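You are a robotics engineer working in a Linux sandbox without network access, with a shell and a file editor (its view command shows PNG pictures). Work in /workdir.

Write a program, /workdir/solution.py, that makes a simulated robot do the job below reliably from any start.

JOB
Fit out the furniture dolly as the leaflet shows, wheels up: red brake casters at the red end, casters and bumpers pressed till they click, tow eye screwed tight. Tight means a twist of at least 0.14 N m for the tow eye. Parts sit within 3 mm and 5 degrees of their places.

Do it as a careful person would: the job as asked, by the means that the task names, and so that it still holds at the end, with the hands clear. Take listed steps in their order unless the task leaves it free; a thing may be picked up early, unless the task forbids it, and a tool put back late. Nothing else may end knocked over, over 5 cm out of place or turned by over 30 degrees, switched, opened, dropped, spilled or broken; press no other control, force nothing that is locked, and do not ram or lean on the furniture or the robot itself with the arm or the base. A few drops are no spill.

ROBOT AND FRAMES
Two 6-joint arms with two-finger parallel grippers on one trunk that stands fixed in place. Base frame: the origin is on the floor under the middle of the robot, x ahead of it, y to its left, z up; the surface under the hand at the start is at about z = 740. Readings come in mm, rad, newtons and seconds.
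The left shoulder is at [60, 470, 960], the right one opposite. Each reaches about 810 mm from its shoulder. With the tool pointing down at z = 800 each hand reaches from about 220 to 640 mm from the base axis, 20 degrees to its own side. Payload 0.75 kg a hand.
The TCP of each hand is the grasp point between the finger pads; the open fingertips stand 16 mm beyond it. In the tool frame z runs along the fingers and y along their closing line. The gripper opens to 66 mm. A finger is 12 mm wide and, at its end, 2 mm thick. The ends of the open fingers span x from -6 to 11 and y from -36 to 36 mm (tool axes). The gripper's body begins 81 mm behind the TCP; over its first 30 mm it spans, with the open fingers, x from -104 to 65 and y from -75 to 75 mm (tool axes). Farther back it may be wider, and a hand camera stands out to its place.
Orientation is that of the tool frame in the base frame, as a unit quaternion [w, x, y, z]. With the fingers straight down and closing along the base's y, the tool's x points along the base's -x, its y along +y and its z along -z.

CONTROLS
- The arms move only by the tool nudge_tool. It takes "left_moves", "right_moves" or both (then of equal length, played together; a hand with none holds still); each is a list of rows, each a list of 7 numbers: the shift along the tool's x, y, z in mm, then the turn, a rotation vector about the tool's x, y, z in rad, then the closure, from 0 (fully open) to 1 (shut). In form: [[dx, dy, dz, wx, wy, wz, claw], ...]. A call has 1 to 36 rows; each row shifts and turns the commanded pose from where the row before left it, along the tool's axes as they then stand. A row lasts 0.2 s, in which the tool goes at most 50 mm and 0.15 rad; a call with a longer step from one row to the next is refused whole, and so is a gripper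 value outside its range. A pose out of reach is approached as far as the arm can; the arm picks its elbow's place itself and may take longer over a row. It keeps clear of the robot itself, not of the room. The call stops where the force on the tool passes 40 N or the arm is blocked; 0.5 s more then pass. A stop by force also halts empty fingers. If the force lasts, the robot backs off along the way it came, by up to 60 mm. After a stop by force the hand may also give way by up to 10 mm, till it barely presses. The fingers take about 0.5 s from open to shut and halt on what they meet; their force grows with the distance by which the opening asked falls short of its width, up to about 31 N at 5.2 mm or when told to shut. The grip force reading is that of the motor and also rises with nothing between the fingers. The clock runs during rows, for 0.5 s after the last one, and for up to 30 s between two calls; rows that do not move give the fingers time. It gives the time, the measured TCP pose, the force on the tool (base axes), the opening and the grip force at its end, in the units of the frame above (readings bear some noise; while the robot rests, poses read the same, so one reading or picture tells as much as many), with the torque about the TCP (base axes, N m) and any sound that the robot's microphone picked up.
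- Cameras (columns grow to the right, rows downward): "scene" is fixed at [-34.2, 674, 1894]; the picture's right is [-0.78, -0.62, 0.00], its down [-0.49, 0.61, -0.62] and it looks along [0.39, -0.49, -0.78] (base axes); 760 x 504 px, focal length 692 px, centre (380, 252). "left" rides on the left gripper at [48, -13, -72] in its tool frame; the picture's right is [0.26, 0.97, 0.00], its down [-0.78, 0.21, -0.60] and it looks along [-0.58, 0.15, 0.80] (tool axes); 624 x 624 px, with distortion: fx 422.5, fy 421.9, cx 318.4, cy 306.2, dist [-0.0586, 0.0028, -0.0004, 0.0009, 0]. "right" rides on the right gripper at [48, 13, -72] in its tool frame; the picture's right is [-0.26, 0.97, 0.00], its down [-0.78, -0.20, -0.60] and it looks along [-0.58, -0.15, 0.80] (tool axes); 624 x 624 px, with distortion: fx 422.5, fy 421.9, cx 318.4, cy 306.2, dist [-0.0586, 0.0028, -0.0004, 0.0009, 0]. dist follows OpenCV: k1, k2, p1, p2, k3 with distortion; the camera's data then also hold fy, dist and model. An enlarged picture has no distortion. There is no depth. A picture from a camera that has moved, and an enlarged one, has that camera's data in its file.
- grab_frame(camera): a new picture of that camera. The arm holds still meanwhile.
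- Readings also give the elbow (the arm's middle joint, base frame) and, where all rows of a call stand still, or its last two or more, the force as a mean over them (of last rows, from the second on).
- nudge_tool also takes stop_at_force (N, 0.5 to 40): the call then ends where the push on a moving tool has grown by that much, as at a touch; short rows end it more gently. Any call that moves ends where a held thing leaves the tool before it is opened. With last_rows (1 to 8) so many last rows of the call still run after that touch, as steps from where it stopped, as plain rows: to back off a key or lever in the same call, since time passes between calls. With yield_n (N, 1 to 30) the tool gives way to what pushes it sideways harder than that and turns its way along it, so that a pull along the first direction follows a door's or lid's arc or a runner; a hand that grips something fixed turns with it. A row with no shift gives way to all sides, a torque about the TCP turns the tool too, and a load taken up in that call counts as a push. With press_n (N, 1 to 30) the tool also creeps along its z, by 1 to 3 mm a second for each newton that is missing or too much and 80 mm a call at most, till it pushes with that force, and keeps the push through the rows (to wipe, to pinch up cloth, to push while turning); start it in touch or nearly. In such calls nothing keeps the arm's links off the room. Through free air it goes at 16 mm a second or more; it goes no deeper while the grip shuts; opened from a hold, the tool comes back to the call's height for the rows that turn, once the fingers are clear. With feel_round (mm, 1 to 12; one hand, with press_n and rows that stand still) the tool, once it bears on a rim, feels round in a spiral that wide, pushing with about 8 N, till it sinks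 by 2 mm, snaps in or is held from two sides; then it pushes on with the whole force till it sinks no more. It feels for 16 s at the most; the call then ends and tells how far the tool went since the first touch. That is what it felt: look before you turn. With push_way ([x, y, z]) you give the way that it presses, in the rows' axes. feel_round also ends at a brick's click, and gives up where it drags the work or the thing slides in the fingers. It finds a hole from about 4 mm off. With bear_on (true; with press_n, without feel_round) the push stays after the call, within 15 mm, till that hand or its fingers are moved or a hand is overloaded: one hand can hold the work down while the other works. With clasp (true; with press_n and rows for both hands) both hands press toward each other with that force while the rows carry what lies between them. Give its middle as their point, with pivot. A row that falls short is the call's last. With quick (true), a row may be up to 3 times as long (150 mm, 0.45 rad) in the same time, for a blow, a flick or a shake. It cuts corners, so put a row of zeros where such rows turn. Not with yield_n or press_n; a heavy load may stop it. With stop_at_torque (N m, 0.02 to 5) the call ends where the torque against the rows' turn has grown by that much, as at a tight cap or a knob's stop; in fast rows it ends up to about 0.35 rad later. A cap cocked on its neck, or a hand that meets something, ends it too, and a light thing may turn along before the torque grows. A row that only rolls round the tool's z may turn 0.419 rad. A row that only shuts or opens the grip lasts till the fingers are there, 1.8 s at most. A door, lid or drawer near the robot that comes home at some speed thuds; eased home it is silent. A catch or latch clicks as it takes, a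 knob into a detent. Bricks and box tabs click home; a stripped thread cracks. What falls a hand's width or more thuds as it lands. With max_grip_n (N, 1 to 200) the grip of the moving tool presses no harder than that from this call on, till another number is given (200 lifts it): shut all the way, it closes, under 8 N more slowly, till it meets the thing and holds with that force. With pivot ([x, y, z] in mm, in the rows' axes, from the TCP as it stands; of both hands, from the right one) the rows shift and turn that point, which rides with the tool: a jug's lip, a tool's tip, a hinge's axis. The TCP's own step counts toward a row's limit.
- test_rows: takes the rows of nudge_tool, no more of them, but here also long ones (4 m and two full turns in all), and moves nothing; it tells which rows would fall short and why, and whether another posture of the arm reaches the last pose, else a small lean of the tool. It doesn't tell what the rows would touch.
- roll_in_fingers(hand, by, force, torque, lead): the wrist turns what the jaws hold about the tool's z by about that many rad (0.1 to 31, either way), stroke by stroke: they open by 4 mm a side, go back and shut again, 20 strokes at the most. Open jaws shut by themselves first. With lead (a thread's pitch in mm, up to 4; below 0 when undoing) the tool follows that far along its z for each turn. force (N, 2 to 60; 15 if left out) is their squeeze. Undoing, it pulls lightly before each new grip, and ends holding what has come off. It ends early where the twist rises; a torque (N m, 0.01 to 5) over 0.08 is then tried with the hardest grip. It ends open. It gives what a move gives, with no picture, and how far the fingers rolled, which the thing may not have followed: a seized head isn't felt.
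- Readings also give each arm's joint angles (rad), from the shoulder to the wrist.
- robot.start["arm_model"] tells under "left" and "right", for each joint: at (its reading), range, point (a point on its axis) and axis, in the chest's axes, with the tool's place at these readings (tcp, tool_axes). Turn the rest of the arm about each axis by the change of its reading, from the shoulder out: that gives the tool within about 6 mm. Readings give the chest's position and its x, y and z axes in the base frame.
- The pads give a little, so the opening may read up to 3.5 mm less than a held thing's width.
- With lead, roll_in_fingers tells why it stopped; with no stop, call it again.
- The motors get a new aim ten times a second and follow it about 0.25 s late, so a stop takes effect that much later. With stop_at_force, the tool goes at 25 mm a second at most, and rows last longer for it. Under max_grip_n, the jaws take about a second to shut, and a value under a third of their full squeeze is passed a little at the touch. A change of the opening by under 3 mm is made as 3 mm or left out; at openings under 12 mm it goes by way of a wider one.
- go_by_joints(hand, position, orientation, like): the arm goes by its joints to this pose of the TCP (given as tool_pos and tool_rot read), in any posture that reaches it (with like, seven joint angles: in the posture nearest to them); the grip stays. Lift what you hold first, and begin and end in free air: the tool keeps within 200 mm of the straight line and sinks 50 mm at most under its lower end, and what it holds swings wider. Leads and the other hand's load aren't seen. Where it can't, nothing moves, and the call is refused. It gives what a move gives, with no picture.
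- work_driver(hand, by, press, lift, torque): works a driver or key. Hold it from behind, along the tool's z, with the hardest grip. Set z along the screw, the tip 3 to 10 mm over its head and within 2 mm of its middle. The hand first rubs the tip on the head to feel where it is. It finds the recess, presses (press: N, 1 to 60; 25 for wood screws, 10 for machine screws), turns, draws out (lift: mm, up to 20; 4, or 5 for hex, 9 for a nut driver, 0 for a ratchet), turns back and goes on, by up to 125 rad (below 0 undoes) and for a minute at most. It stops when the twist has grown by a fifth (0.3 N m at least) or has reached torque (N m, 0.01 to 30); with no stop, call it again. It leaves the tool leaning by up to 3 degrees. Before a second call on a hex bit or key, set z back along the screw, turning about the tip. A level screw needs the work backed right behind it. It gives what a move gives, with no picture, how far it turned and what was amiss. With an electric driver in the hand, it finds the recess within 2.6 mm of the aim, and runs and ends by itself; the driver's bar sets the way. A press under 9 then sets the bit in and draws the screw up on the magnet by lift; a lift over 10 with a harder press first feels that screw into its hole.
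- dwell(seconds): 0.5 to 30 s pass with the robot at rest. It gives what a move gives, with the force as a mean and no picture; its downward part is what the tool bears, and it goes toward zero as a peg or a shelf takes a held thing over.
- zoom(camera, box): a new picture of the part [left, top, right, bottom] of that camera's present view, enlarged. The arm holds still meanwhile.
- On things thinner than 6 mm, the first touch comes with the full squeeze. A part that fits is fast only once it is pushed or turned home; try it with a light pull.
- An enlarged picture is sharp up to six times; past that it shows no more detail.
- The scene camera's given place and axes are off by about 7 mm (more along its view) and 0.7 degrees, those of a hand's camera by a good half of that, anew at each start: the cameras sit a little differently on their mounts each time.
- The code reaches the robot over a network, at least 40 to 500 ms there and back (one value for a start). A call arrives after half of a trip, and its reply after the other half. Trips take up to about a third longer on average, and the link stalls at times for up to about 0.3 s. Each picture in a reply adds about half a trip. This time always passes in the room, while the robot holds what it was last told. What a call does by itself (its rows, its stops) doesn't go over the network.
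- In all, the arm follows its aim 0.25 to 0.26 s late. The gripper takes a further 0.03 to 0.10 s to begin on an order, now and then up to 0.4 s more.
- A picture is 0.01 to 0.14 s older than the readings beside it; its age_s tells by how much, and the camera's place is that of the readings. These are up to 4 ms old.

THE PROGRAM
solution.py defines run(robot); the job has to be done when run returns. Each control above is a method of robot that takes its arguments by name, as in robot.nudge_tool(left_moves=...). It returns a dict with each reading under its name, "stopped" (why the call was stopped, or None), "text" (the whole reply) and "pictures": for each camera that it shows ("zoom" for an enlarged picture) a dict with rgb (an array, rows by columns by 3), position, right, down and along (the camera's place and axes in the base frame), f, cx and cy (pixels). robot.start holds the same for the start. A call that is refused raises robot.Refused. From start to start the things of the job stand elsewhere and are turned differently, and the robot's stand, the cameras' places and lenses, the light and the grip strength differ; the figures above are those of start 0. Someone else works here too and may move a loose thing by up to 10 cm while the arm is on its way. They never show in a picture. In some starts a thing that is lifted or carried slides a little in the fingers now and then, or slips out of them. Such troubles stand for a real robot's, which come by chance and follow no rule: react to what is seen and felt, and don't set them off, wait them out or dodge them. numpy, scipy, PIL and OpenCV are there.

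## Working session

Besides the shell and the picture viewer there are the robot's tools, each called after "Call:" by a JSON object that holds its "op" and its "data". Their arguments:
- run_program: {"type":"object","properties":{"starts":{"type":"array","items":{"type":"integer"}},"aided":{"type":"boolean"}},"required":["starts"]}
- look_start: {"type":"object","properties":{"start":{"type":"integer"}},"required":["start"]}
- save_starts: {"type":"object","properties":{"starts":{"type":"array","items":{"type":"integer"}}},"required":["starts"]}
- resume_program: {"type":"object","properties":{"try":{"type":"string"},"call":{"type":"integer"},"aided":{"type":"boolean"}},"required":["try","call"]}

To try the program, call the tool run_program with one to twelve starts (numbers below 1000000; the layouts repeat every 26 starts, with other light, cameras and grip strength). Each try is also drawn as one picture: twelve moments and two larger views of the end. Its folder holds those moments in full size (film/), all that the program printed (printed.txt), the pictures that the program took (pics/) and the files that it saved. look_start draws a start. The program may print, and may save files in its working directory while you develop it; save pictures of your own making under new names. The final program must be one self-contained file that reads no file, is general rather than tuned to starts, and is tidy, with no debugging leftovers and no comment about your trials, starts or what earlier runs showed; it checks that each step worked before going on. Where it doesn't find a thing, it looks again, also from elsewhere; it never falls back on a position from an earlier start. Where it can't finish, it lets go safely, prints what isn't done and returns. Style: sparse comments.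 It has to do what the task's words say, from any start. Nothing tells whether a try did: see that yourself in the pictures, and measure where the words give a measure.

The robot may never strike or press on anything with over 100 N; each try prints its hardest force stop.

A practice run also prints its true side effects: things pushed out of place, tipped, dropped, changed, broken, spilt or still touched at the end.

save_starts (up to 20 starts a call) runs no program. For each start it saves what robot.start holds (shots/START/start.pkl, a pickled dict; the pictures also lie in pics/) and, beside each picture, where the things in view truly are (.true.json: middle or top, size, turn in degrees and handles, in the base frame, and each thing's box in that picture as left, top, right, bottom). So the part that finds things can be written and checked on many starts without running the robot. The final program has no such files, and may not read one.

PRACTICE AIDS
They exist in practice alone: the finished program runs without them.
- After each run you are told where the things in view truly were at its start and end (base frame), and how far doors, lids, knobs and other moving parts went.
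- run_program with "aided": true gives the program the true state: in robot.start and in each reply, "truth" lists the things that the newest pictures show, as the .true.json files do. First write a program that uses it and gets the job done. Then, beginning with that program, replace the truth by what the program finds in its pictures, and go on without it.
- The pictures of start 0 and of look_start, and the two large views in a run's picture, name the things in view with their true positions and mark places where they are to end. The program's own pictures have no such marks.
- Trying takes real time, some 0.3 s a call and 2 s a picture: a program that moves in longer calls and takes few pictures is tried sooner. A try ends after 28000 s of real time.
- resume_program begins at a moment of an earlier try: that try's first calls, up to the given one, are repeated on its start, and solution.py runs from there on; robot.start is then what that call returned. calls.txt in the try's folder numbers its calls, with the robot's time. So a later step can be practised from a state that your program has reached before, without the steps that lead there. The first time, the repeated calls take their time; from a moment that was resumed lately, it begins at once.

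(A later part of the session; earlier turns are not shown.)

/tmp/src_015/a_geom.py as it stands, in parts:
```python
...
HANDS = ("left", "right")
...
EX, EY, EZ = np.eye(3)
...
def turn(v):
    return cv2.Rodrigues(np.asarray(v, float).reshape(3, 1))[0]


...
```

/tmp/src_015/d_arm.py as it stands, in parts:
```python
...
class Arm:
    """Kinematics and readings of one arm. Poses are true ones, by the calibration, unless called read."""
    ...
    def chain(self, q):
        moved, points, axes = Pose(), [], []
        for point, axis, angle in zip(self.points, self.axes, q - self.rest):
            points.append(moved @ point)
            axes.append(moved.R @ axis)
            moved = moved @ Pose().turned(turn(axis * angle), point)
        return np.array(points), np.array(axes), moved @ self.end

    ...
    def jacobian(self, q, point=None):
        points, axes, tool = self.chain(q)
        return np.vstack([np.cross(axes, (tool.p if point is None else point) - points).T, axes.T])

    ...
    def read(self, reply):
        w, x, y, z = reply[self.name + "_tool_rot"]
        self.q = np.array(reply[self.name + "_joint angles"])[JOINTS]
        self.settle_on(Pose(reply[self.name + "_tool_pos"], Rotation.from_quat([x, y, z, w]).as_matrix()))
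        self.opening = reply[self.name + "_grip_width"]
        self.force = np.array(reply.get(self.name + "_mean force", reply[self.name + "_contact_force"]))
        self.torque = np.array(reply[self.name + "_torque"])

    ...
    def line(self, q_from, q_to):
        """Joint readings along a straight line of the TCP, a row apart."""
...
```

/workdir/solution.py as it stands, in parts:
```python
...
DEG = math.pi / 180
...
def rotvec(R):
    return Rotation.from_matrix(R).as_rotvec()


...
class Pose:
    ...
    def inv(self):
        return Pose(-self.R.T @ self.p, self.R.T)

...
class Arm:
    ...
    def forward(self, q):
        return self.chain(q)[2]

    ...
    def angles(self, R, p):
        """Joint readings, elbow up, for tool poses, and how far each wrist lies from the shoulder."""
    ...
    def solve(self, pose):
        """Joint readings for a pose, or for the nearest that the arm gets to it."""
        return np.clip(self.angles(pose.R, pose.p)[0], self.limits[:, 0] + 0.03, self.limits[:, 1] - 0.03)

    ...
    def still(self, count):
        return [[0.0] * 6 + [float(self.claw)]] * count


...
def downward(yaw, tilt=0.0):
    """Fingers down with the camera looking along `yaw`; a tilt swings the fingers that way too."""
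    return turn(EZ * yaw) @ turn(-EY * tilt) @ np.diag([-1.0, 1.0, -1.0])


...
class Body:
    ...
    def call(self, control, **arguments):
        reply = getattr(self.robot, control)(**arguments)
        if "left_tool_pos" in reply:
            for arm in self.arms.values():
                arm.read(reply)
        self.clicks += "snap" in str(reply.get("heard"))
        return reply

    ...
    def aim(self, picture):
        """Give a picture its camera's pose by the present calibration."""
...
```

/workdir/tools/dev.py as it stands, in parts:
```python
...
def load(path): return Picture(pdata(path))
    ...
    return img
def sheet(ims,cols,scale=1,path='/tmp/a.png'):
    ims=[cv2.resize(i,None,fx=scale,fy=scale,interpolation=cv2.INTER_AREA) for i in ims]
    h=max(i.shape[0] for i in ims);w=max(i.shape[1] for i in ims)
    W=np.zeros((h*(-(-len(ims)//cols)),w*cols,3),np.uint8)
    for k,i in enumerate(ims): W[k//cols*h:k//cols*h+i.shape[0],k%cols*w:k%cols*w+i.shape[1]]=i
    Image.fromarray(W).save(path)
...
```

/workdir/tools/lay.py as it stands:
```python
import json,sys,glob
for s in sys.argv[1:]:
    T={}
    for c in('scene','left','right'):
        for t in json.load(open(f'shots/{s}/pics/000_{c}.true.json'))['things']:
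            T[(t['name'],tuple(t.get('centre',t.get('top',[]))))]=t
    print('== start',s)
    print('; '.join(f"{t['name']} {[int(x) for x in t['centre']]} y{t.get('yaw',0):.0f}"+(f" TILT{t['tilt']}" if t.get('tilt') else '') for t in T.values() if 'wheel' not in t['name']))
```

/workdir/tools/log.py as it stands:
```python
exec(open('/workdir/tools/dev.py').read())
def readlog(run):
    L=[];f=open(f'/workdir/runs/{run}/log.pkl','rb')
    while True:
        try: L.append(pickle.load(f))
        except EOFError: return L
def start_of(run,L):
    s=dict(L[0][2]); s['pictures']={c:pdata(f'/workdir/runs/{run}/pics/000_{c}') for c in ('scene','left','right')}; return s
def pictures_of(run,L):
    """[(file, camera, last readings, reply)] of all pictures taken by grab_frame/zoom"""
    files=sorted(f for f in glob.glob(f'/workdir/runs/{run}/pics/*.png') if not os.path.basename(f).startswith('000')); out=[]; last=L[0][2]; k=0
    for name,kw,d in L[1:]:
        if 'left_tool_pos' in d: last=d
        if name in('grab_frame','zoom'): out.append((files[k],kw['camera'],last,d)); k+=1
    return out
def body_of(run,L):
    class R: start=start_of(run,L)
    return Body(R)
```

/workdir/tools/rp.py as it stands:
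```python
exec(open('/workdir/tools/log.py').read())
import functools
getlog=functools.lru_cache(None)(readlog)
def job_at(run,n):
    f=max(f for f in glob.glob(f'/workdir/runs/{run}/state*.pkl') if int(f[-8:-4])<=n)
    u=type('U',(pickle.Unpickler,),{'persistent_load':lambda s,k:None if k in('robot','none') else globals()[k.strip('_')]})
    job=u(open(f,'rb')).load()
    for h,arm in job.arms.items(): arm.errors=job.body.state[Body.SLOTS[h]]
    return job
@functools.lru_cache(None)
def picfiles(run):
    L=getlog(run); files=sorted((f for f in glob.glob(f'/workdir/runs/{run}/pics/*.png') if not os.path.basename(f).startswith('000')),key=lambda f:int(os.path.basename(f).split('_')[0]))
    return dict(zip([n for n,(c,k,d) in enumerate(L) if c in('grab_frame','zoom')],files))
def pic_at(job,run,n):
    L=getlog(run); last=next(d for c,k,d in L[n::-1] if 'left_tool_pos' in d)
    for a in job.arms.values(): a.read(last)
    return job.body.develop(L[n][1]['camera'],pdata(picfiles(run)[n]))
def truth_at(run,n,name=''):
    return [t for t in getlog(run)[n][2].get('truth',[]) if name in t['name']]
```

```bash
cd /workdir; cat > exp/e8.py <<'E'

import pickle
def run(robot):
    body = Body(robot); arms = body.arms; log = []
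    cmd = {h: a.aim.copy() for h, a in arms.items()}
    def rec(tag):
        log.append((tag, {h: (cmd[h].copy(), a.q.copy(), a.read_pose.p.copy(), a.force.copy(), a.torque.copy()) for h, a in arms.items()}))
    def move(tag, dq, n=1, still=0):
        rows = {}
        for h, a in arms.items():
            d = dq[h] if isinstance(dq, dict) else dq
            P = [a.forward(cmd[h] + d * k / n) for k in range(n + 1)]; cmd[h] = cmd[h] + d
            rows[h + '_moves'] = [[*map(float, (x.inv() @ y).p), *map(float, rotvec((x.inv() @ y).R)), 0.0] for x, y in zip(P, P[1:])] + a.still(still)
        r = body.call('nudge_tool', **rows); rec(tag)
        if r['stopped']: print(tag, r['stopped'])
    goal = {'left': Pose((500, 170, 900), downward(-35 * DEG, 20 * DEG)), 'right': Pose((620, -170, 900), downward(28 * DEG, 30 * DEG))}
    for h, a in arms.items(): print(a.angles(goal[h].R, goal[h].p))
    move('go', {h: a.solve(goal[h]) - cmd[h] for h, a in arms.items()}, 20)
    E = np.eye(6)
    for k in range(8): move('still1', np.zeros(6))
    for k in range(4): move('still5', np.zeros(6), 5)
    for k in range(4): body.call('dwell', seconds=1); rec('dwell')
    for j, n, s in ((1, 24, .004), (2, 18, .003), (4, 14, .003), (0, 10, .002), (3, 12, .003)):
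        for sign in (-1, 1):
            for k in range(n): move('creep%d' % j, E[j] * s * sign)
    for j in (1, 2, 4):
        for n in (1, 6):
            move('pre%d' % j, -E[j] * .13, 6)
            for k in range(8): move('step%d_%d' % (j, n), E[j] * (.06 if k == 0 else .01), n)
    pickle.dump(log, open('log.pkl', 'wb'))
E
cat src/[a-e]_*.py exp/e8.py > solution.py; python3 -m py_compile solution.py
```

```text
(no output)
```

Call:
{"op": "run_program", "data": {"starts": [7,3]}}

```text
start 7: the program ran to its end; ended at 231 s after 227 calls; force stops 0; side effects: none; picture: runs/016_start7/film.png
truly, at the start (base frame, mm): dolly frame middle [530.0, 39.0, 760.0], turned 179.0 degrees; caster bushing middle [293.0, 388.0, 759.0], turned -110.0 degrees; caster bushing middle [431.0, 225.0, 759.0], turned -10.0 degrees; caster bushing middle [537.0, 228.0, 759.0], turned 63.0 degrees; caster bushing middle [296.0, 177.0, 759.0], turned -143.0 degrees; plain caster middle [451.0, -139.0, 784.0], turned 4.0 degrees; plain caster middle [466.0, -240.0, 784.0], turned 41.0 degrees; brake caster middle [644.0, -162.0, 754.0], turned -41.0 degrees; brake caster middle [544.0, -254.0, 755.0], turned 71.0 degrees; end bumper middle [338.0, 267.0, 753.0], turned -27.0 degrees; end bumper middle [367.0, -255.0, 753.0], turned 174.0 degrees; tow eye middle [558.0, 317.0, 789.0], turned -92.0 degrees; caster wheel middle [463.0, -138.0, 817.0], turned to -0.0 degrees (shut 0.0, open 360.0); caster wheel middle [474.0, -235.0, 817.0], turned to -0.1 degrees (shut 0.0, open 360.0); bushing block middle [503.0, 319.0, 757.0], turned -92.0 degrees; caster block middle [491.0, -171.0, 757.0], turned -86.0 degrees
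truly, at the end (base frame, mm): dolly frame middle [530.0, 39.0, 760.0], turned 179.0 degrees; caster bushing middle [293.0, 388.0, 759.0], turned -110.0 degrees; caster bushing middle [431.0, 225.0, 759.0], turned -10.0 degrees; caster bushing middle [537.0, 228.0, 759.0], turned 63.0 degrees; caster bushing middle [296.0, 177.0, 759.0], turned -143.0 degrees; plain caster middle [451.0, -139.0, 784.0], turned 4.0 degrees; plain caster middle [466.0, -240.0, 784.0], turned 41.0 degrees; brake caster middle [644.0, -162.0, 754.0], turned -41.0 degrees; brake caster middle [544.0, -254.0, 755.0], turned 71.0 degrees; end bumper middle [338.0, 267.0, 753.0], turned -27.0 degrees; end bumper middle [367.0, -255.0, 753.0], turned 174.0 degrees; tow eye middle [558.0, 317.0, 789.0], turned -92.0 degrees; caster wheel middle [667.0, -139.0, 754.0], turned to 6.7 degrees (shut 0.0, open 360.0); caster wheel middle [576.0, -263.0, 754.0], turned to -0.0 degrees (shut 0.0, open 360.0); caster wheel middle [474.0, -235.0, 817.0], turned to -0.1 degrees (shut 0.0, open 360.0); caster wheel middle [463.0, -138.0, 817.0], turned to -0.0 degrees (shut 0.0, open 360.0)
truly, parts that move: caster wheel turns from 0 (shut) to 360 (open) degrees: -0 at the start, -0 to -0 on the way, -0 at the end; caster wheel turns from 0 (shut) to 360 (open) degrees: -0.1 at the start, -0.1 to -0.1 on the way, -0.1 at the end; caster wheel turns from 0 (shut) to 360 (open) degrees: 6.7 at the start, 6.7 to 6.7 on the way, 6.7 at the end; caster wheel turns from 0 (shut) to 360 (open) degrees: -0 at the start, -0 to -0 on the way, -0 at the end
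(array([ 0.59646563,  0.46168786,  1.50017358,  0.00666949,  0.83070977,
       -0.01802894]), np.float64(481.54813269747143))
(array([ 0.49230222,  0.72807951,  1.08271289, -0.00249878,  0.80720586,
        0.00485434]), np.float64(547.3088553116796))

start 3: the program ran to its end; ended at 264 s after 227 calls; force stops 0; side effects: none; picture: runs/016_start3/film.png
truly, at the start (base frame, mm): dolly frame middle [550.0, 127.0, 760.0], turned -83.0 degrees; caster bushing middle [330.0, 296.0, 759.0], turned 49.0 degrees; caster bushing middle [333.0, 104.0, 759.0], turned -39.0 degrees; caster bushing middle [627.0, 439.0, 764.0], turned 91.0 degrees; caster bushing middle [410.0, 350.0, 759.0], turned -2.0 degrees; plain caster middle [504.0, -146.0, 784.0], turned -3.0 degrees; plain caster middle [500.0, -216.0, 784.0], turned -3.0 degrees; brake caster middle [593.0, -151.0, 784.0], turned -3.0 degrees; brake caster middle [590.0, -221.0, 784.0], turned -3.0 degrees; end bumper middle [377.0, 440.0, 753.0], turned -83.0 degrees; end bumper middle [367.0, -113.0, 753.0], turned -95.0 degrees; tow eye middle [599.0, 375.0, 789.0], turned -95.0 degrees; caster wheel middle [516.0, -147.0, 817.0], turned to -0.0 degrees (shut 0.0, open 360.0); caster wheel middle [512.0, -217.0, 817.0], turned to -0.0 degrees (shut 0.0, open 360.0); bushing block middle [545.0, 380.0, 757.0], turned -95.0 degrees; caster wheel middle [595.0, -151.0, 817.0], turned to 0.0 degrees (shut 0.0, open 360.0)
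truly, at the end (base frame, mm): dolly frame middle [550.0, 127.0, 760.0], turned -83.0 degrees; caster bushing middle [330.0, 296.0, 759.0], turned 49.0 degrees; caster bushing middle [333.0, 104.0, 759.0], turned -39.0 degrees; caster bushing middle [627.0, 439.0, 764.0], turned 91.0 degrees; caster bushing middle [410.0, 350.0, 759.0], turned -2.0 degrees; plain caster middle [504.0, -146.0, 784.0], turned -3.0 degrees; plain caster middle [500.0, -216.0, 784.0], turned -3.0 degrees; brake caster middle [593.0, -151.0, 784.0], turned -3.0 degrees; brake caster middle [590.0, -221.0, 784.0], turned -3.0 degrees; end bumper middle [377.0, 440.0, 753.0], turned -83.0 degrees; end bumper middle [367.0, -113.0, 753.0], turned -95.0 degrees; tow eye middle [599.0, 375.0, 789.0], turned -95.0 degrees; caster wheel middle [595.0, -151.0, 817.0], turned to 0.0 degrees (shut 0.0, open 360.0); caster wheel middle [592.0, -221.0, 817.0], turned to 0.0 degrees (shut 0.0, open 360.0); caster wheel middle [516.0, -147.0, 817.0], turned to -0.0 degrees (shut 0.0, open 360.0); caster wheel middle [512.0, -217.0, 817.0], turned to -0.0 degrees (shut 0.0, open 360.0)
truly, parts that move: caster wheel turns from 0 (shut) to 360 (open) degrees: -0 at the start, -0 to -0 on the way, -0 at the end; caster wheel turns from 0 (shut) to 360 (open) degrees: -0 at the start, -0 to -0 on the way, -0 at the end; caster wheel turns from 0 (shut) to 360 (open) degrees: 0 at the start, 0 to 0 on the way, 0 at the end; caster wheel turns from 0 (shut) to 360 (open) degrees: 0 at the start, 0 to 0 on the way, 0 at the end
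(array([ 0.59682878,  0.4607997 ,  1.50165827,  0.00650486,  0.83011102,
       -0.01757953]), np.float64(481.3089047990552))
(array([ 0.49256716,  0.72691233,  1.08486172, -0.00268469,  0.80622487,
        0.00521425]), np.float64(547.0475320862807))
```

```bash
cd /workdir; cat > /tmp/q.py <<'E'
import pickle,numpy as np
import matplotlib; matplotlib.use('Agg'); import matplotlib.pyplot as plt
fig,ax=plt.subplots(6,1,figsize=(16,12),sharex=True)
for run,ls in (('016_start7','-'),('016_start3',':')):
  L=pickle.load(open(f'/workdir/runs/{run}/log.pkl','rb'))
  for h,c in (('left','b'),('right','r')):
    cmd=np.array([d[h][0] for t,d in L]); q=np.array([d[h][1] for t,d in L])
    for j in range(6): ax[j].plot((q-cmd)[:,j]*1000,ls,color=c,marker='.',ms=3,lw=.8); ax[j].grid(True)
tags=[t for t,d in L]
for k,t in enumerate(tags):
    if k==0 or t!=tags[k-1]:
        for a in ax: a.axvline(k,color='k',lw=.4)
        ax[0].text(k,ax[0].get_ylim()[1],t,rotation=60,fontsize=8)
plt.tight_layout(); plt.savefig('/tmp/a.png',dpi=80)
E
python3 /tmp/q.py
```

```text
Traceback (most recent call last):
  File "/tmp/q.py", line 2, in <module>
    import matplotlib; matplotlib.use('Agg'); import matplotlib.pyplot as plt
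    ^^^^^^^^^^^^^^^^^
ModuleNotFoundError: No module named 'matplotlib'
```

```bash
cd /workdir; cat > tools/plot.py <<'E'
import numpy as np, cv2
def plot(panels,marks=(),w=1400,h=170,path='/tmp/a.png'):
    """panels: list of list of 1-D arrays"""
    cols=[(200,0,0),(0,0,220),(230,150,80),(80,150,255),(0,140,0),(150,0,150)]; ims=[]
    for series in panels:
        im=np.full((h,w,3),255,np.uint8); lo=min(np.min(s) for s in series); hi=max(np.max(s) for s in series)+1e-9; n=max(map(len,series))
        Y=lambda v:(h-8-(np.asarray(v)-lo)/(hi-lo)*(h-16)).astype(int); X=lambda k:(40+np.asarray(k)*(w-50)/n).astype(int)
        st=10**np.floor(np.log10((hi-lo)/2)); st*=5 if (hi-lo)/st>10 else 1
        for v in np.arange(np.ceil(lo/st)*st,hi,st): cv2.line(im,(40,int(Y(v))),(w,int(Y(v))),(220,)*3); cv2.putText(im,'%g'%v,(2,int(Y(v))+4),0,.4,(0,0,0))
        for k,t in marks: cv2.line(im,(int(X(k)),0),(int(X(k)),h),(170,)*3); ims or cv2.putText(im,t,(int(X(k))+1,12+12*(marks.index((k,t))%3)),0,.35,(0,0,0))
        for s,c in zip(series,cols): cv2.polylines(im,[np.stack([X(np.arange(len(s))),Y(s)],1).astype(np.int32)],False,c,1,cv2.LINE_AA)
        im[-1]=0; ims.append(im)
    cv2.imwrite(path,np.vstack(ims))
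E
cat > /tmp/q.py <<'E'
exec(open('/workdir/tools/plot.py').read())
import pickle
P=[[] for j in range(6)]
for run in ('016_start7','016_start3'):
  L=pickle.load(open(f'/workdir/runs/{run}/log.pkl','rb'))
  for h in ('left','right'):
    cmd=np.array([d[h][0] for t,d in L]); q=np.array([d[h][1] for t,d in L])
    for j in range(6): P[j].append((q-cmd)[:,j]*1000)
tags=[t for t,d in L]
plot(P,[(k,t) for k,t in enumerate(tags) if k==0 or t!=tags[k-1]])
E
python3 /tmp/q.py
```

```text
(no output)
```

View /tmp/a.png

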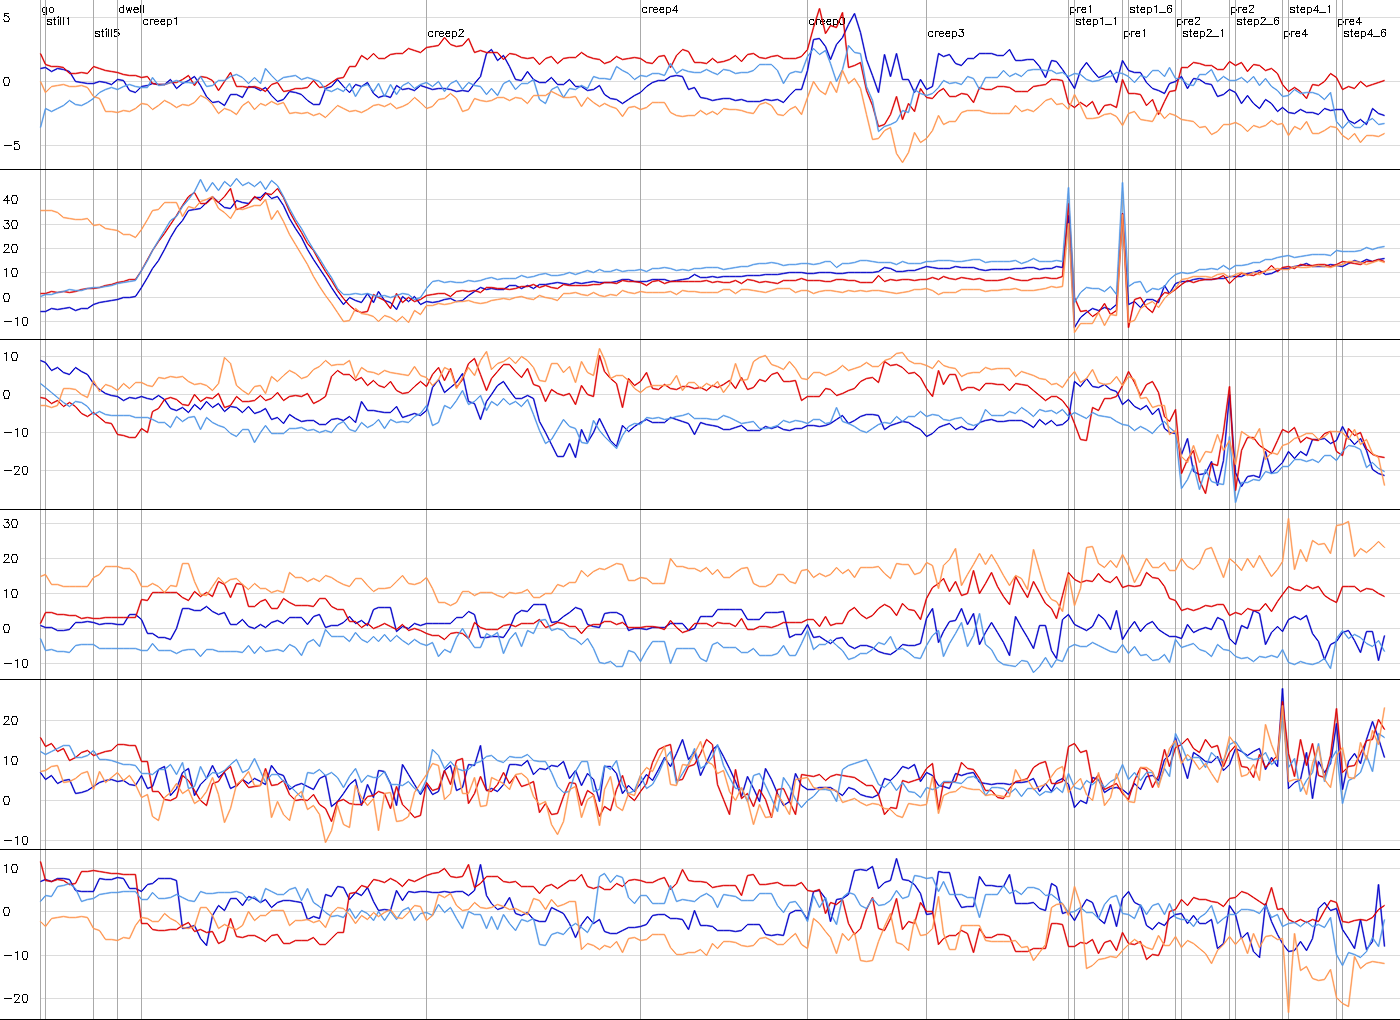

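```bash
cd /workdir; cat > /tmp/q.py <<'E'
exec(open('/workdir/tools/rp.py').read())
np.set_printoptions(precision=1,suppress=True,linewidth=200)
L0=getlog('015_start7'); s=start_of('015_start7',L0)
L=pickle.load(open('/workdir/runs/016_start7/log.pkl','rb'))
for h in HANDS:
    arm=Arm(h,s); tags=np.array([t for t,d in L])
    cmd=np.array([d[h][0] for t,d in L]); q=np.array([d[h][1] for t,d in L]); lag=(q-cmd)*1000
    P=np.array([d[h][2] for t,d in L]); 
    az=cmd[0][0]*arm.signs[0]; Rz=turn(EZ*az)
    E=(P-np.array([arm.forward(c).p for c in cmd]))@Rz
    for t in dict.fromkeys(tags):
        k=np.flatnonzero(tags==t)
        if len(k)>3: print(h[0],'%8s'%t,np.diff(lag[k],axis=0).std(0),'tcp r,t,z',np.diff(E[k],axis=0).std(0))
    k=np.flatnonzero((tags=='creep0')|(tags=='creep3')|(tags=='creep4')); d=np.diff(lag[k],axis=0)
    print(np.corrcoef(d.T).round(2)*10); print('autocorr',[round(np.corrcoef(d[1:,j],d[:-1,j])[0,1],2) for j in range(6)])
h='left'
for k in range(12,42): print(L[k][0],(L[k][1][h][1]-L[k][1][h][0])*1000,L[k][1][h][2],L[k][1][h][3],L[k][1][h][4]*100)
E
python3 /tmp/q.py
```

```text
l   still1 [0.3 0.6 1.2 0.9 1.6 0.9] tcp r,t,z [0.1 0.  0. ]
l   still5 [0.1 0.2 0.4 0.3 0.3 1.4] tcp r,t,z [0.1 0.  0. ]
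l    dwell [0.3 0.4 0.7 1.3 0.5 1. ] tcp r,t,z [0.1 0.  0. ]
l   creep1 [0.5 3.2 1.5 2.  3.6 2.6] tcp r,t,z [0.6 0.3 1.8]
l   creep2 [0.5 0.8 3.4 2.2 3.7 2.2] tcp r,t,z [0.7 0.3 0.9]
l   creep4 [0.3 0.5 1.  1.8 3.7 1.7] tcp r,t,z [0.7 0.3 0.3]
l   creep0 [1.5 0.5 1.1 1.2 1.6 3.3] tcp r,t,z [0.3 0.8 0.2]
l   creep3 [0.7 0.4 1.  5.4 1.5 3.7] tcp r,t,z [0.1 0.6 0.1]
l  step1_1 [0.8 1.7 1.2 2.7 2.8 3.2] tcp r,t,z [0.4 0.3 1. ]
l  step1_6 [0.4 3.4 2.1 1.9 2.3 2.1] tcp r,t,z [0.5 0.3 1.7]
l  step2_1 [0.6 0.5 5.1 2.1 3.4 2.7] tcp r,t,z [0.9 0.1 1.4]
l  step2_6 [0.6 0.9 3.9 4.6 2.5 5.7] tcp r,t,z [0.8 0.5 1.2]
l  step4_1 [0.2 0.7 1.9 3.2 6.3 2.9] tcp r,t,z [0.9 0.4 0.4]
l  step4_6 [0.6 0.8 2.  5.  4.5 8.3] tcp r,t,z [0.6 0.8 0.7]
[[10.   0.4 -0.9 -3.4  0.4  6.4]
 [ 0.4 10.  -8.9 -0.4  3.1 -1.1]
 [-0.9 -8.9 10.   0.6 -4.1  1. ]
 [-3.4 -0.4  0.6 10.   0.5 -6.6]
 [ 0.4  3.1 -4.1  0.5 10.  -0.9]
 [ 6.4 -1.1  1.  -6.6 -0.9 10. ]]
autocorr [np.float64(-0.13), np.float64(-0.15), np.float64(-0.23), np.float64(-0.24), np.float64(-0.24), np.float64(-0.14)]
r   still1 [0.2 0.5 1.1 0.3 1.6 1.1] tcp r,t,z [0.1 0.1 0.1]
r   still5 [0.  0.1 0.4 0.  0.3 0.1] tcp r,t,z [0. 0. 0.]
r    dwell [0.  0.2 0.2 0.  0.1 0.1] tcp r,t,z [0. 0. 0.]
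r   creep1 [0.4 3.6 1.8 1.9 2.7 1.9] tcp r,t,z [0.5 0.2 2.4]
r   creep2 [0.4 0.7 3.7 1.2 3.9 1.4] tcp r,t,z [0.7 0.1 1.2]
r   creep4 [0.4 0.7 1.9 1.2 5.1 1.5] tcp r,t,z [0.8 0.1 0.5]
r   creep0 [1.6 1.  1.6 2.  2.1 3.7] tcp r,t,z [0.3 0.8 0.4]
r   creep3 [0.4 0.6 2.1 3.9 3.4 2.6] tcp r,t,z [0.3 0.5 0.3]
r  step1_1 [0.5 3.2 3.8 1.4 3.2 1.8] tcp r,t,z [0.6 0.2 2.8]
r  step1_6 [0.8 4.9 2.8 2.1 4.  3.2] tcp r,t,z [0.5 0.3 2.8]
r  step2_1 [0.2 0.7 5.6 0.5 2.6 0.9] tcp r,t,z [1.1 0.1 2.2]
r  step2_6 [0.4 1.5 4.1 1.6 3.4 2.6] tcp r,t,z [0.7 0.2 1.7]
r  step4_1 [0.5 0.7 1.8 1.2 6.4 1.2] tcp r,t,z [0.9 0.2 0.5]
r  step4_6 [0.3 0.7 3.3 0.6 2.3 0.7] tcp r,t,z [0.8 0.1 1.1]
[[10.  -0.1 -0.8 -4.2 -0.5  5.4]
 [-0.1 10.  -7.8 -0.4  3.4  0.3]
 [-0.8 -7.8 10.   0.8 -5.8 -2.6]
 [-4.2 -0.4  0.8 10.   0.4 -5.9]
 [-0.5  3.4 -5.8  0.4 10.   0.4]
 [ 5.4  0.3 -2.6 -5.9  0.4 10. ]]
autocorr [np.float64(-0.2), np.float64(-0.52), np.float64(-0.36), np.float64(-0.34), np.float64(-0.19), np.float64(-0.25)]
still5 [-0.2 -1.4 -0.2  1.3  5.2  7.3] [499.4 170.4 900.5] [-4.8  3.1  1.1] [8. 5. 2.]
dwell [ 0.1 -0.7 -0.5  1.1  4.9  7.7] [499.4 170.2 900.3] [-4.6  2.8  1.3] [ 8.  5. -2.]
dwell [ 0.1  0.1 -1.5  1.2  5.1  7.7] [499.6 170.1 900.2] [-4.   2.6  1.1] [ 3.  6. -1.]
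dwell [-0.7 -0.1 -0.8  4.   3.9  5.4] [499.6 170.1 900.1] [-3.9  2.3  1. ] [5. 2. 2.]
dwell [-0.8  0.3 -1.   4.   3.8  5.3] [499.7 170.1 900. ] [-3.4  2.2  1. ] [ 6.  2. -2.]
creep1 [-0.4  4.1 -0.6  2.5  6.2  4.6] [499.2 170.4 899.8] [-8.1  5.4 -2.1] [ -7. -22.  -2.]
creep1 [-0.3  7.9 -0.9 -1.5  3.1  6.2] [500.1 170.5 900.2] [1.7 0.1 1.8] [10. 27.  1.]
creep1 [-0.2 12.  -1.3 -1.6  3.5  6.4] [500.1 170.4 900.3] [-3.1  2.3 -2. ] [-16. -14.   3.]
creep1 [-0.3 15.3 -0.2 -2.7  7.8  7.5] [499.3 171.2 900. ] [-5.   3.5 -3.2] [-18. -15.   1.]
creep1 [-0.2 19.4 -1.2 -2.7  8.7  7.6] [499.4 171.1 900.2] [-1.1  0.8 -1. ] [ 0. 14.  1.]
creep1 [ 0.1 24.5 -3.5 -3.2  1.4  7.6] [501.  169.9 900.9] [ 7.9 -5.2  0.7] [17. 17. -4.]
creep1 [-0.5 28.5 -4.  -0.1  3.1  7.2] [500.8 169.9 901. ] [ 2.3 -0.3 -3.2] [ -9. -18.  -3.]
creep1 [-0.2 31.4 -3.4  5.7  6.9 -3.9] [499.5 169.5 901.1] [ 4.  -2.9 -1.5] [23. 14.  3.]
creep1 [ 0.1 35.6 -4.8  5.6  8.1 -3.6] [499.6 169.3 901.4] [ 1.8 -1.9 -4.1] [ -2. -16.  -4.]
creep1 [ 0.4 36.  -2.5  5.1  1.4 -3.1] [500.2 168.8 903. ] [ 8.8 -6.1 -1.8] [10. 24.  0.]
creep1 [-0.3 36.6 -3.9  5.2  4.  -6.3] [500.5 169.  905.1] [ 6.3 -4.6 -3.4] [ -8. -11.   1.]
creep1 [-1.2 39.1 -1.9  6.3  5.4 -7.8] [500.  169.7 905.1] [ 1.9 -1.2 -5.1] [-12. -21.  -1.]
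creep1 [-1.6 41.2 -3.5  4.9  8.9 -1. ] [500.2 170.1 906.4] [ 4.  -2.2 -4.2] [ 4. 11.  0.]
creep1 [-1.6 38.8 -2.3  4.   5.9  1.5] [500.7 169.9 909.6] [ 6.7 -5.6 -2.7] [ 6. 14.  2.]
creep1 [-1.9 37.1 -4.3  4.5  7.   0.3] [501.3 169.6 913.3] [ 7.4 -5.3 -2. ] [10. 18. -2.]
creep1 [-1.  36.3 -3.   1.2  3.1  2.9] [501.8 169.3 915.7] [ 9.9 -6.1 -2.3] [ 7. 23.  1.]
creep1 [-1.  39.9 -3.5  1.2  3.9  2.9] [501.8 169.3 916. ] [ 3.4 -2.1 -4.8] [-15. -18.   0.]
creep1 [-1.2 38.9 -4.6  2.4  5.4  1.5] [502.  169.1 919. ] [ 4.3 -4.3 -2.7] [-7. -1. -1.]
creep1 [-0.4 38.5 -3.   0.5  4.3  3.3] [501.8 169.  920.8] [ 6.5 -4.9 -4.1] [ 8. 14.  0.]
creep1 [-0.5 40.9 -5.  -0.1  5.7  2.9] [502.2 168.9 922.3] [ 2.5 -1.5 -6.2] [-20. -17.   2.]
creep1 [-0.7 40.9 -4.4  1.   4.8  2.1] [502.3 168.8 924.3] [ 6.1 -3.4 -2.6] [ 4. 10.  2.]
creep1 [-0.5 43.  -3.7  0.1  4.1  2.8] [502.3 168.8 925.1] [ 0.8  0.3 -5.7] [-12.  -9.   0.]
creep1 [-1.1 40.4 -6.6  1.5  8.8  1. ] [502.5 168.8 929.3] [ 6.7 -4.3 -3.4] [5. 9. 1.]
creep1 [-1.6 41.3 -5.9  2.3  6.9  2. ] [502.8 168.8 930.9] [ 5.4 -2.1 -3.4] [ 3. 16.  5.]
creep1 [-1.4 37.6 -7.7  1.5  6.4  2.6] [503.3 168.5 931.4] [ 7.  -3.9 -2.3] [15. 27. -4.]
```

```bash
cd /workdir; grep -c "left the tool" runs/015_*/trace.txt; python3 tools/lay.py 0 1 2 3 4 5 6 7 8 9 10 11 12 2>/dev/null | grep -o "eye[^;|]*" | head -14; cat > /tmp/q.py <<'E'
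exec(open('/workdir/tools/rp.py').read())
exec(open('/workdir/tools/plot.py').read())
np.set_printoptions(precision=1,suppress=True,linewidth=200)
P=[[] for j in range(6)]
for run in '73':
  L0=getlog('015_start'+run); s=start_of('015_start'+run,L0)
  L=pickle.load(open(f'/workdir/runs/016_start{run}/log.pkl','rb'))
  for h in HANDS:
    arm=Arm(h,s); tags=np.array([t for t,d in L])
    cmd=np.array([d[h][0] for t,d in L]); q=np.array([d[h][1] for t,d in L]); lag=(q-cmd)*1000
    for mode in ('wrist','tcp'):
        tau=np.array([arm.jacobian(d[h][1],arm.chain(d[h][1])[0][4] if mode=='wrist' else None).T@np.r_[d[h][3]/1000,d[h][4]] for t,d in L])
        out=[]
        for j in range(6):
            k=np.arange(15,170); A=np.stack([tau[k,j],np.ones(len(k)),k/100.],1); c=np.linalg.lstsq(A,lag[k,j],rcond=None)[0]
            out.append('%5.1f res %.1f (lag sd %.1f tau %.2f..%.2f)'%(c[0],(A@c-lag[k,j]).std(),lag[k,j].std(),*np.percentile(tau[k,j],[4,96])))
            if mode=='wrist' and run=='7': P[j]+= [lag[:,j]-lag[:,j].mean(), tau[:,j]*(5,10.5,6.5,15,15.6,15)[j]]
        print(run,h[0],mode,' | '.join(out))
plot([p[:2] for p in P],[(k,t) for k,t in enumerate(tags.tolist()) if k==0 or t!=tags[k-1]])
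E
python3 /tmp/q.py
```

```text
runs/015_start1/trace.txt:1
runs/015_start12/trace.txt:2
runs/015_start2/trace.txt:0
runs/015_start3/trace.txt:0
runs/015_start7/trace.txt:0
runs/015_start9/trace.txt:0
eye [579, 283, 789] y-88
eye [541, 286, 789] y-90
eye [545, 284, 789] y-90
eye [599, 375, 789] y-95
eye [550, 279, 789] y-95
eye [636, 162, 789] y-97
eye [595, 384, 789] y-90
eye [558, 317, 789] y-92
eye [554, 329, 789] y-92
eye [602, 331, 789] y-88
eye [586, 239, 789] y-99
eye [541, 408, 789] y-89
eye [526, 272, 789] y-80
7 l wrist   0.6 res 1.2 (lag sd 1.4 tau -0.47..0.49) |   9.7 res 3.1 (lag sd 11.5 tau -1.58..2.58) |   2.3 res 2.8 (lag sd 3.8 tau -1.20..1.50) | -12.6 res 3.1 (lag sd 3.5 tau -0.08..0.07) |  -0.1 res 3.2 (lag sd 3.2 tau -0.24..0.27) |  23.0 res 4.1 (lag sd 4.2 tau -0.06..0.05)
7 l tcp   0.6 res 1.2 (lag sd 1.4 tau -0.54..0.56) |   5.8 res 9.3 (lag sd 11.5 tau -1.68..1.88) |   1.0 res 2.8 (lag sd 3.8 tau -2.45..3.81) |   2.8 res 3.2 (lag sd 3.5 tau -0.17..0.17) |   1.1 res 3.0 (lag sd 3.2 tau -1.15..2.10) |  23.2 res 4.1 (lag sd 4.2 tau -0.06..0.05)
7 r wrist   0.6 res 1.6 (lag sd 1.6 tau -0.55..0.60) |   8.8 res 3.8 (lag sd 12.5 tau -1.56..2.84) |   0.5 res 3.2 (lag sd 3.5 tau -1.19..1.57) |  -9.5 res 4.6 (lag sd 4.6 tau -0.07..0.06) |  -2.6 res 4.2 (lag sd 4.3 tau -0.29..0.33) |   7.5 res 6.0 (lag sd 6.0 tau -0.05..0.05)
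7 r tcp   0.5 res 1.6 (lag sd 1.6 tau -0.67..0.71) |   3.1 res 10.0 (lag sd 12.5 tau -1.93..2.38) |   0.3 res 3.1 (lag sd 3.5 tau -3.36..4.49) |   3.0 res 4.6 (lag sd 4.6 tau -0.16..0.13) |   1.1 res 3.9 (lag sd 4.3 tau -2.32..2.62) |   6.9 res 6.0 (lag sd 6.0 tau -0.05..0.05)
3 l wrist   1.2 res 0.9 (lag sd 1.0 tau -0.47..0.43) |  10.1 res 3.2 (lag sd 12.3 tau -1.50..2.73) |   1.7 res 2.2 (lag sd 2.6 tau -1.21..1.35) |   5.7 res 2.8 (lag sd 2.9 tau -0.08..0.09) |  -0.8 res 3.1 (lag sd 3.3 tau -0.32..0.33) |  -8.5 res 3.2 (lag sd 3.3 tau -0.05..0.07)
3 l tcp   1.1 res 0.9 (lag sd 1.0 tau -0.54..0.50) |   6.5 res 9.4 (lag sd 12.3 tau -1.74..1.61) |   0.7 res 2.2 (lag sd 2.6 tau -2.68..3.42) |   5.6 res 2.8 (lag sd 2.9 tau -0.14..0.16) |   1.8 res 2.6 (lag sd 3.3 tau -1.27..1.88) |  -8.4 res 3.2 (lag sd 3.3 tau -0.05..0.07)
3 r wrist   1.0 res 0.9 (lag sd 1.0 tau -0.46..0.46) |   9.4 res 3.6 (lag sd 13.9 tau -1.55..2.89) |   0.0 res 2.4 (lag sd 2.6 tau -0.93..1.35) |  -7.0 res 2.7 (lag sd 3.2 tau -0.09..0.08) |  -4.9 res 4.4 (lag sd 4.5 tau -0.24..0.27) |  19.6 res 3.2 (lag sd 3.9 tau -0.05..0.04)
3 r tcp   0.9 res 0.9 (lag sd 1.0 tau -0.56..0.55) |   4.5 res 10.4 (lag sd 13.9 tau -1.71..2.54) |   0.1 res 2.4 (lag sd 2.6 tau -2.61..3.83) |  -1.3 res 2.8 (lag sd 3.2 tau -0.15..0.12) |   1.4 res 4.1 (lag sd 4.5 tau -1.92..2.42) |  19.6 res 3.2 (lag sd 3.9 tau -0.05..0.04)
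```

View /tmp/a.png

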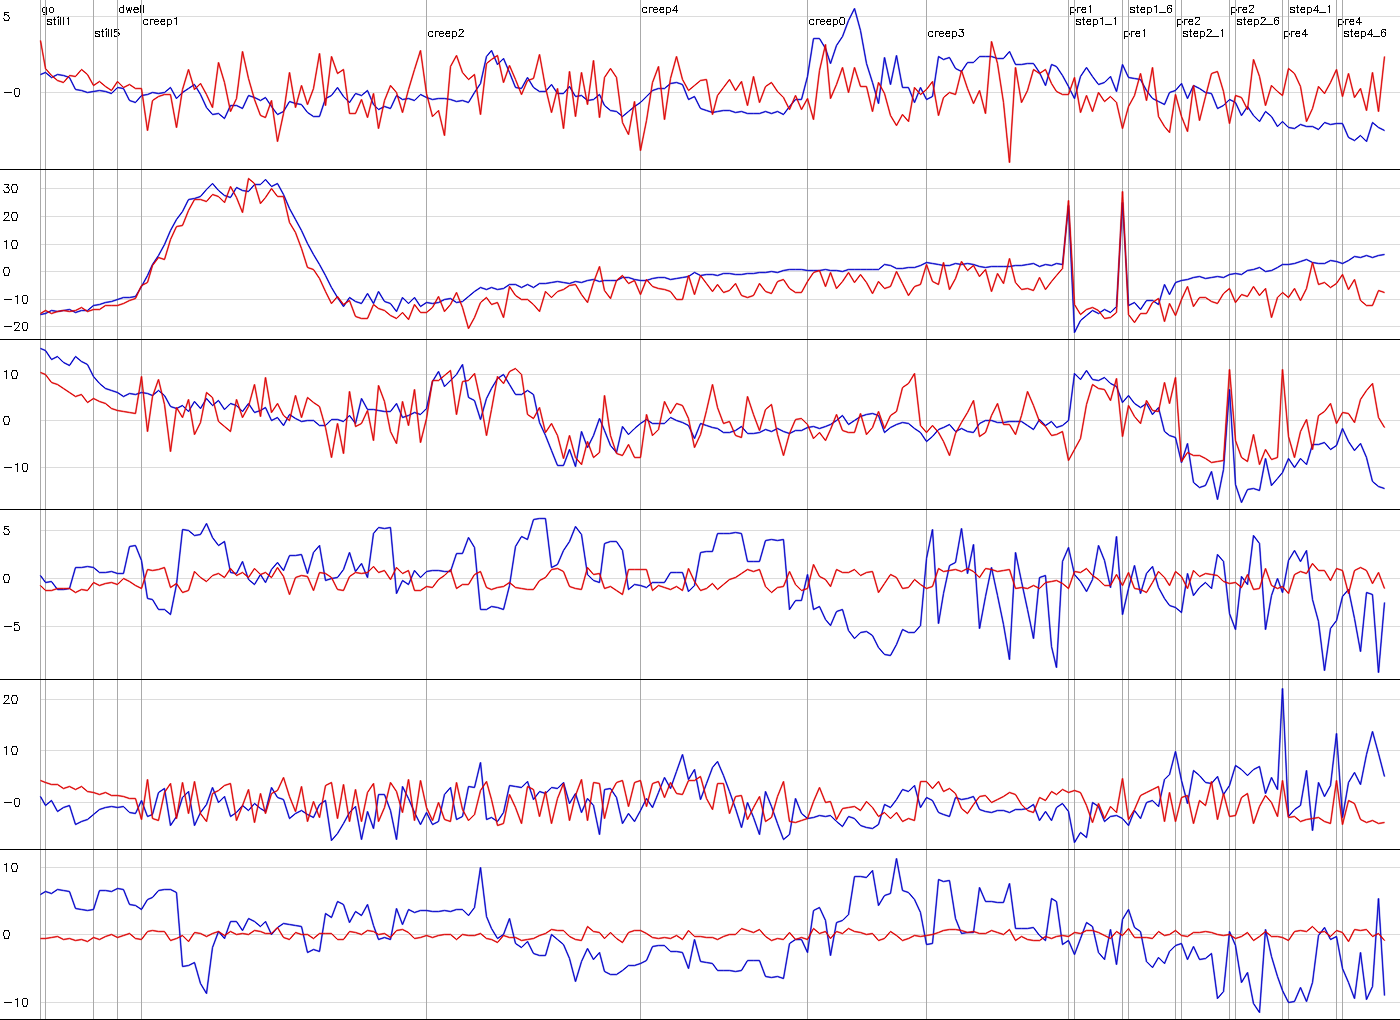

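```bash
cd /workdir
for s in 1 2; do echo "== $s"; cut -c1-120 runs/015_start$s/trace.txt | grep -E "===|!!|HEARD|STOPPED|= False|hand_over|slide_frame|set_down|sits|END" | sed 's/  */ /g; s/ cpu.*//' | awk '{printf "%s | ", $0} END{print ""}'; done; cut -c1-130 runs/015_start1/trace.txt | grep -B14 -A6 "left the tool" | sed 's/  */ /g'
```

```text
== 1
 18 51 === fill bumper |  42 118 HEARD snap |  45 121 sits L bumper(328,-31,22|10/0) seat[-152, 0] = 0.1 |  45 121 === fill bumper |  45 121 slide_frame (479,-4,0|10/0)->(404,56,0|-18/0)['(62,82,-699|-0/148)', '(-70,-82,-696|180/164)'] |  68 169 === fill bumper |  92 210 HEARD snap |  95 213 sits R bumper(548,11,22|-17/0) seat[152, 0] = 0.7 |  95 213 === fill eye |  146 283 STOPPED stopped in row 8 (left hand): the held thing left the tool; the commanded pose is now the  |  151 299 wind L 1.3 = False |  155 314 wind L 1.3 = False |  161 332 wind L 1.3 = False |  166 350 wind L 1.3 = False |  171 367 wind L 1.3 = False |  176 387 wind L 1.3 = False |  182 406 wind L 1.3 = False |  188 425 wind L 1.3 = False |  193 442 wind L 1.3 = False |  198 460 wind L 1.3 = False |  203 477 wind L 1.3 = False |  209 491 STOPPED stopped in row 5 (left hand): the torque grew by the amount asked; the commanded pose is n |  228 511 === fill bushing |  313 610 sits L bushing(489,-60,41|-140/0) seat[125, -82] = 1.5 |  313 610 === fill bushing |  335 644 sits L bushing(545,96,41|-120/0) seat[125, 82] = 1.1 |  335 644 === fill bushing |  362 679 sits L bushing(254,23,41|60/0) seat[-125, -82] = 1.0 |  362 679 === fill bushing |  408 736 sits L bushing(309,179,41|80/0) seat[-125, 82] = 1.0 |  408 736 === fill plain caster |  449 795 HEARD snap |  452 799 sits R plain caster(311,181,51|60/0) seat[-125, 82] = 1.1 |  452 799 === fill plain caster |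  485 842 HEARD snap |  488 846 sits R plain caster(254,24,51|60/0) seat[-125, -82] = 0.1 |  488 846 === fill brake caster |  488 846 slide_frame (399,60,0|-20/0)->(369,-45,0|-13/0)['(-70,82,-696|0/164)', '(64,-82,-697|-0/164)'] |  510 908 === fill brake caster |  539 947 HEARD snap |  542 951 sits R brake caster(510,8,51|47/0) seat[125, 82] = 0.3 |  542 951 === fill brake caster |  571 988 HEARD snap |  574 991 sits R brake caster(471,-153,51|47/0) seat[125, -82] = 0.4 |  577 999 END | 
== 2
 21 89 === fill bumper |  41 123 HEARD snap |  44 126 sits R bumper(275,80,22|-177/0) seat[152, 0] = 0.3 |  44 126 === fill bumper |  44 126 shift_frame = False |  54 156 set_down L (313,-66,40|-120/90) |  78 211 !! Trouble take the bumper was not gripped well |  80 214 === fill bumper |  103 252 HEARD snap |  106 255 sits L bumper(579,94,22|-177/0) seat[-152, 0] = -0.1 |  106 255 === fill eye |  131 318 wind L 1.2 = False |  136 334 wind L 1.2 = False |  140 352 wind L 1.2 = False |  147 372 wind L 1.2 = False |  152 391 wind L 1.2 = False |  156 407 wind L 1.2 = False |  160 421 wind L 1.2 = False |  165 439 wind L 1.2 = False |  170 458 wind L 1.2 = False |  174 473 wind L 1.2 = False |  178 484 STOPPED stopped in row 6 (left hand): the torque grew by the amount asked; the commanded pose is n |  194 500 === fill bushing |  283 603 sits L bushing(555,10,41|-158/0) seat[-125, 82] = 0.6 |  283 603 === fill bushing |  342 672 sits L bushing(546,175,41|2/0) seat[-125, -82] = 0.3 |  342 672 === fill bushing |  367 709 sits R bushing(305,1,41|2/0) seat[125, 82] = 1.4 |  367 709 === fill bushing |  399 758 sits L bushing(298,163,41|102/0) seat[125, -82] = 7.6 |  404 764 sits L bushing(299,164,41|102/0) seat[125, -82] = 4.4 |  409 770 sits L bushing(298,163,41|102/0) seat[125, -82] = 1.2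 |  409 770 === fill plain caster |  409 770 shift_frame = False |  420 807 hand_over R (340,0,150|-52/9) grip46 |  450 856 HEARD snap |  453 859 sits L plain caster(557,169,51|-78/0) seat[-125, -82] = 1.4 |  453 859 === fill plain caster |  480 907 HEARD snap |  483 910 sits R plain caster(565,6,51|-137/0) seat[-125, 82] = -0.2 |  483 910 === fill brake caster |  483 910 shift_frame = False |  495 946 set_down R (349,-88,16|30/93) |  510 978 !! Trouble take the brake caster is not between the fingers |  512 980 === fill brake caster |  512 980 shift_frame = False |  524 1012 hand_over R (340,0,150|146/70) grip28 |  576 1090 HEARD snap |  579 1094 sits L brake caster(307,157,51|63/0) seat[125, -82] = 0.1 |  579 1094 === fill brake caster |  579 1094 shift_frame = False |  590 1124 set_down R (314,-111,16|90/93) |  610 1153 set_down R (334,-122,16|150/93) |  624 1180 !! Trouble take the brake caster is not between the fingers |  626 1183 === fill brake caster |  626 1183 shift_frame = False |  635 1207 hand_over R (340,0,150|-161/46) grip15 |  673 1263 HEARD snap |  676 1267 sits L brake caster(316,-6,51|143/0) seat[125, 82] = -0.0 |  679 1275 END | 
 134 264 . frame 0.99/490 moved [ 0.1 0.3 -0.2] 0deg true[2, 4, 0]/0
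 134 264 . eye 0.65/276 moved [-0.2 -0.1 0.3] 1deg true[2, 4, -1]/0
 134 264 . eye 0.70/208 moved [ 0.3 -2.5 2.1] 3deg true[1, 6, -3]/0
 134 264 . eye 0.71/210 moved [ 0.1 -0.2 3.2] 10deg true[1, 7, -3]/0
 136 266 . frame 0.96/497 moved [-3.4 3.7 -1.8] 1deg true[2, 4, 2]/0
 136 266 . eye 0.79/228 moved [-0.5 2.7 -2.1] 1deg true[3, 5, 1]/1
 138 269 trim 2 [-3.1 0.9 1.3] -> [-0. -0.5 -2. ]
 139 270 lower to 15.0 f0: [ 0.1 0.5 14.2] 0.2deg F [ 9.2 -12.3 -2.5] open 33.2
 140 271 lower to 10.2 f0: [-0.6 -0.4 12.9] 0.3deg F [ 1.6 -2.2 5. ] open 33.2
 141 273 lower to 6.4 f0: [0.7 0.2 9.6] 0.3deg F [-1.2 2.1 1.9] open 33.2
 142 274 lower to 5.6 f0: [0.9 0. 9.5] 0.2deg F [-8.9 14.6 5.7] open 33.2
 143 275 lower to 3.0 f0: [ 0.8 -0.1 9.4] 0.3deg F [ 1. -0.6 13.7] open 33.2
 144 275 . frame 0.98/444 moved [0.7 0.5 1.1] 0deg true[1, 4, -1]/0
 144 275 . eye 0.83/226 moved [-0.2 0.5 -1.1] 1deg true[3, 4, 0]/0
 146 283 STOPPED stopped in row 8 (left hand): the held thing left the tool; the commanded pose is now the 
 147 285 tighten L eye(374,-19,48|-31/0) seat[0, -82]
 148 285 . frame 0.85/305 moved [-0.9 -0.6 0.2] 0deg true[1, 5, 0]/0
 148 285 . eye 0.96/240 moved [-1.9 -0.5 2.9] 41deg true[1, 4, 1]/0
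 148 285 see_eye_in L eye(374,-19,48|-31/0) seat[0, -82] = 6.4
 149 292 trim 0 [-0.6 -0.4 0.8] -> [-0.6 -0.4 0.8]
 150 293 grip [4.9]
```

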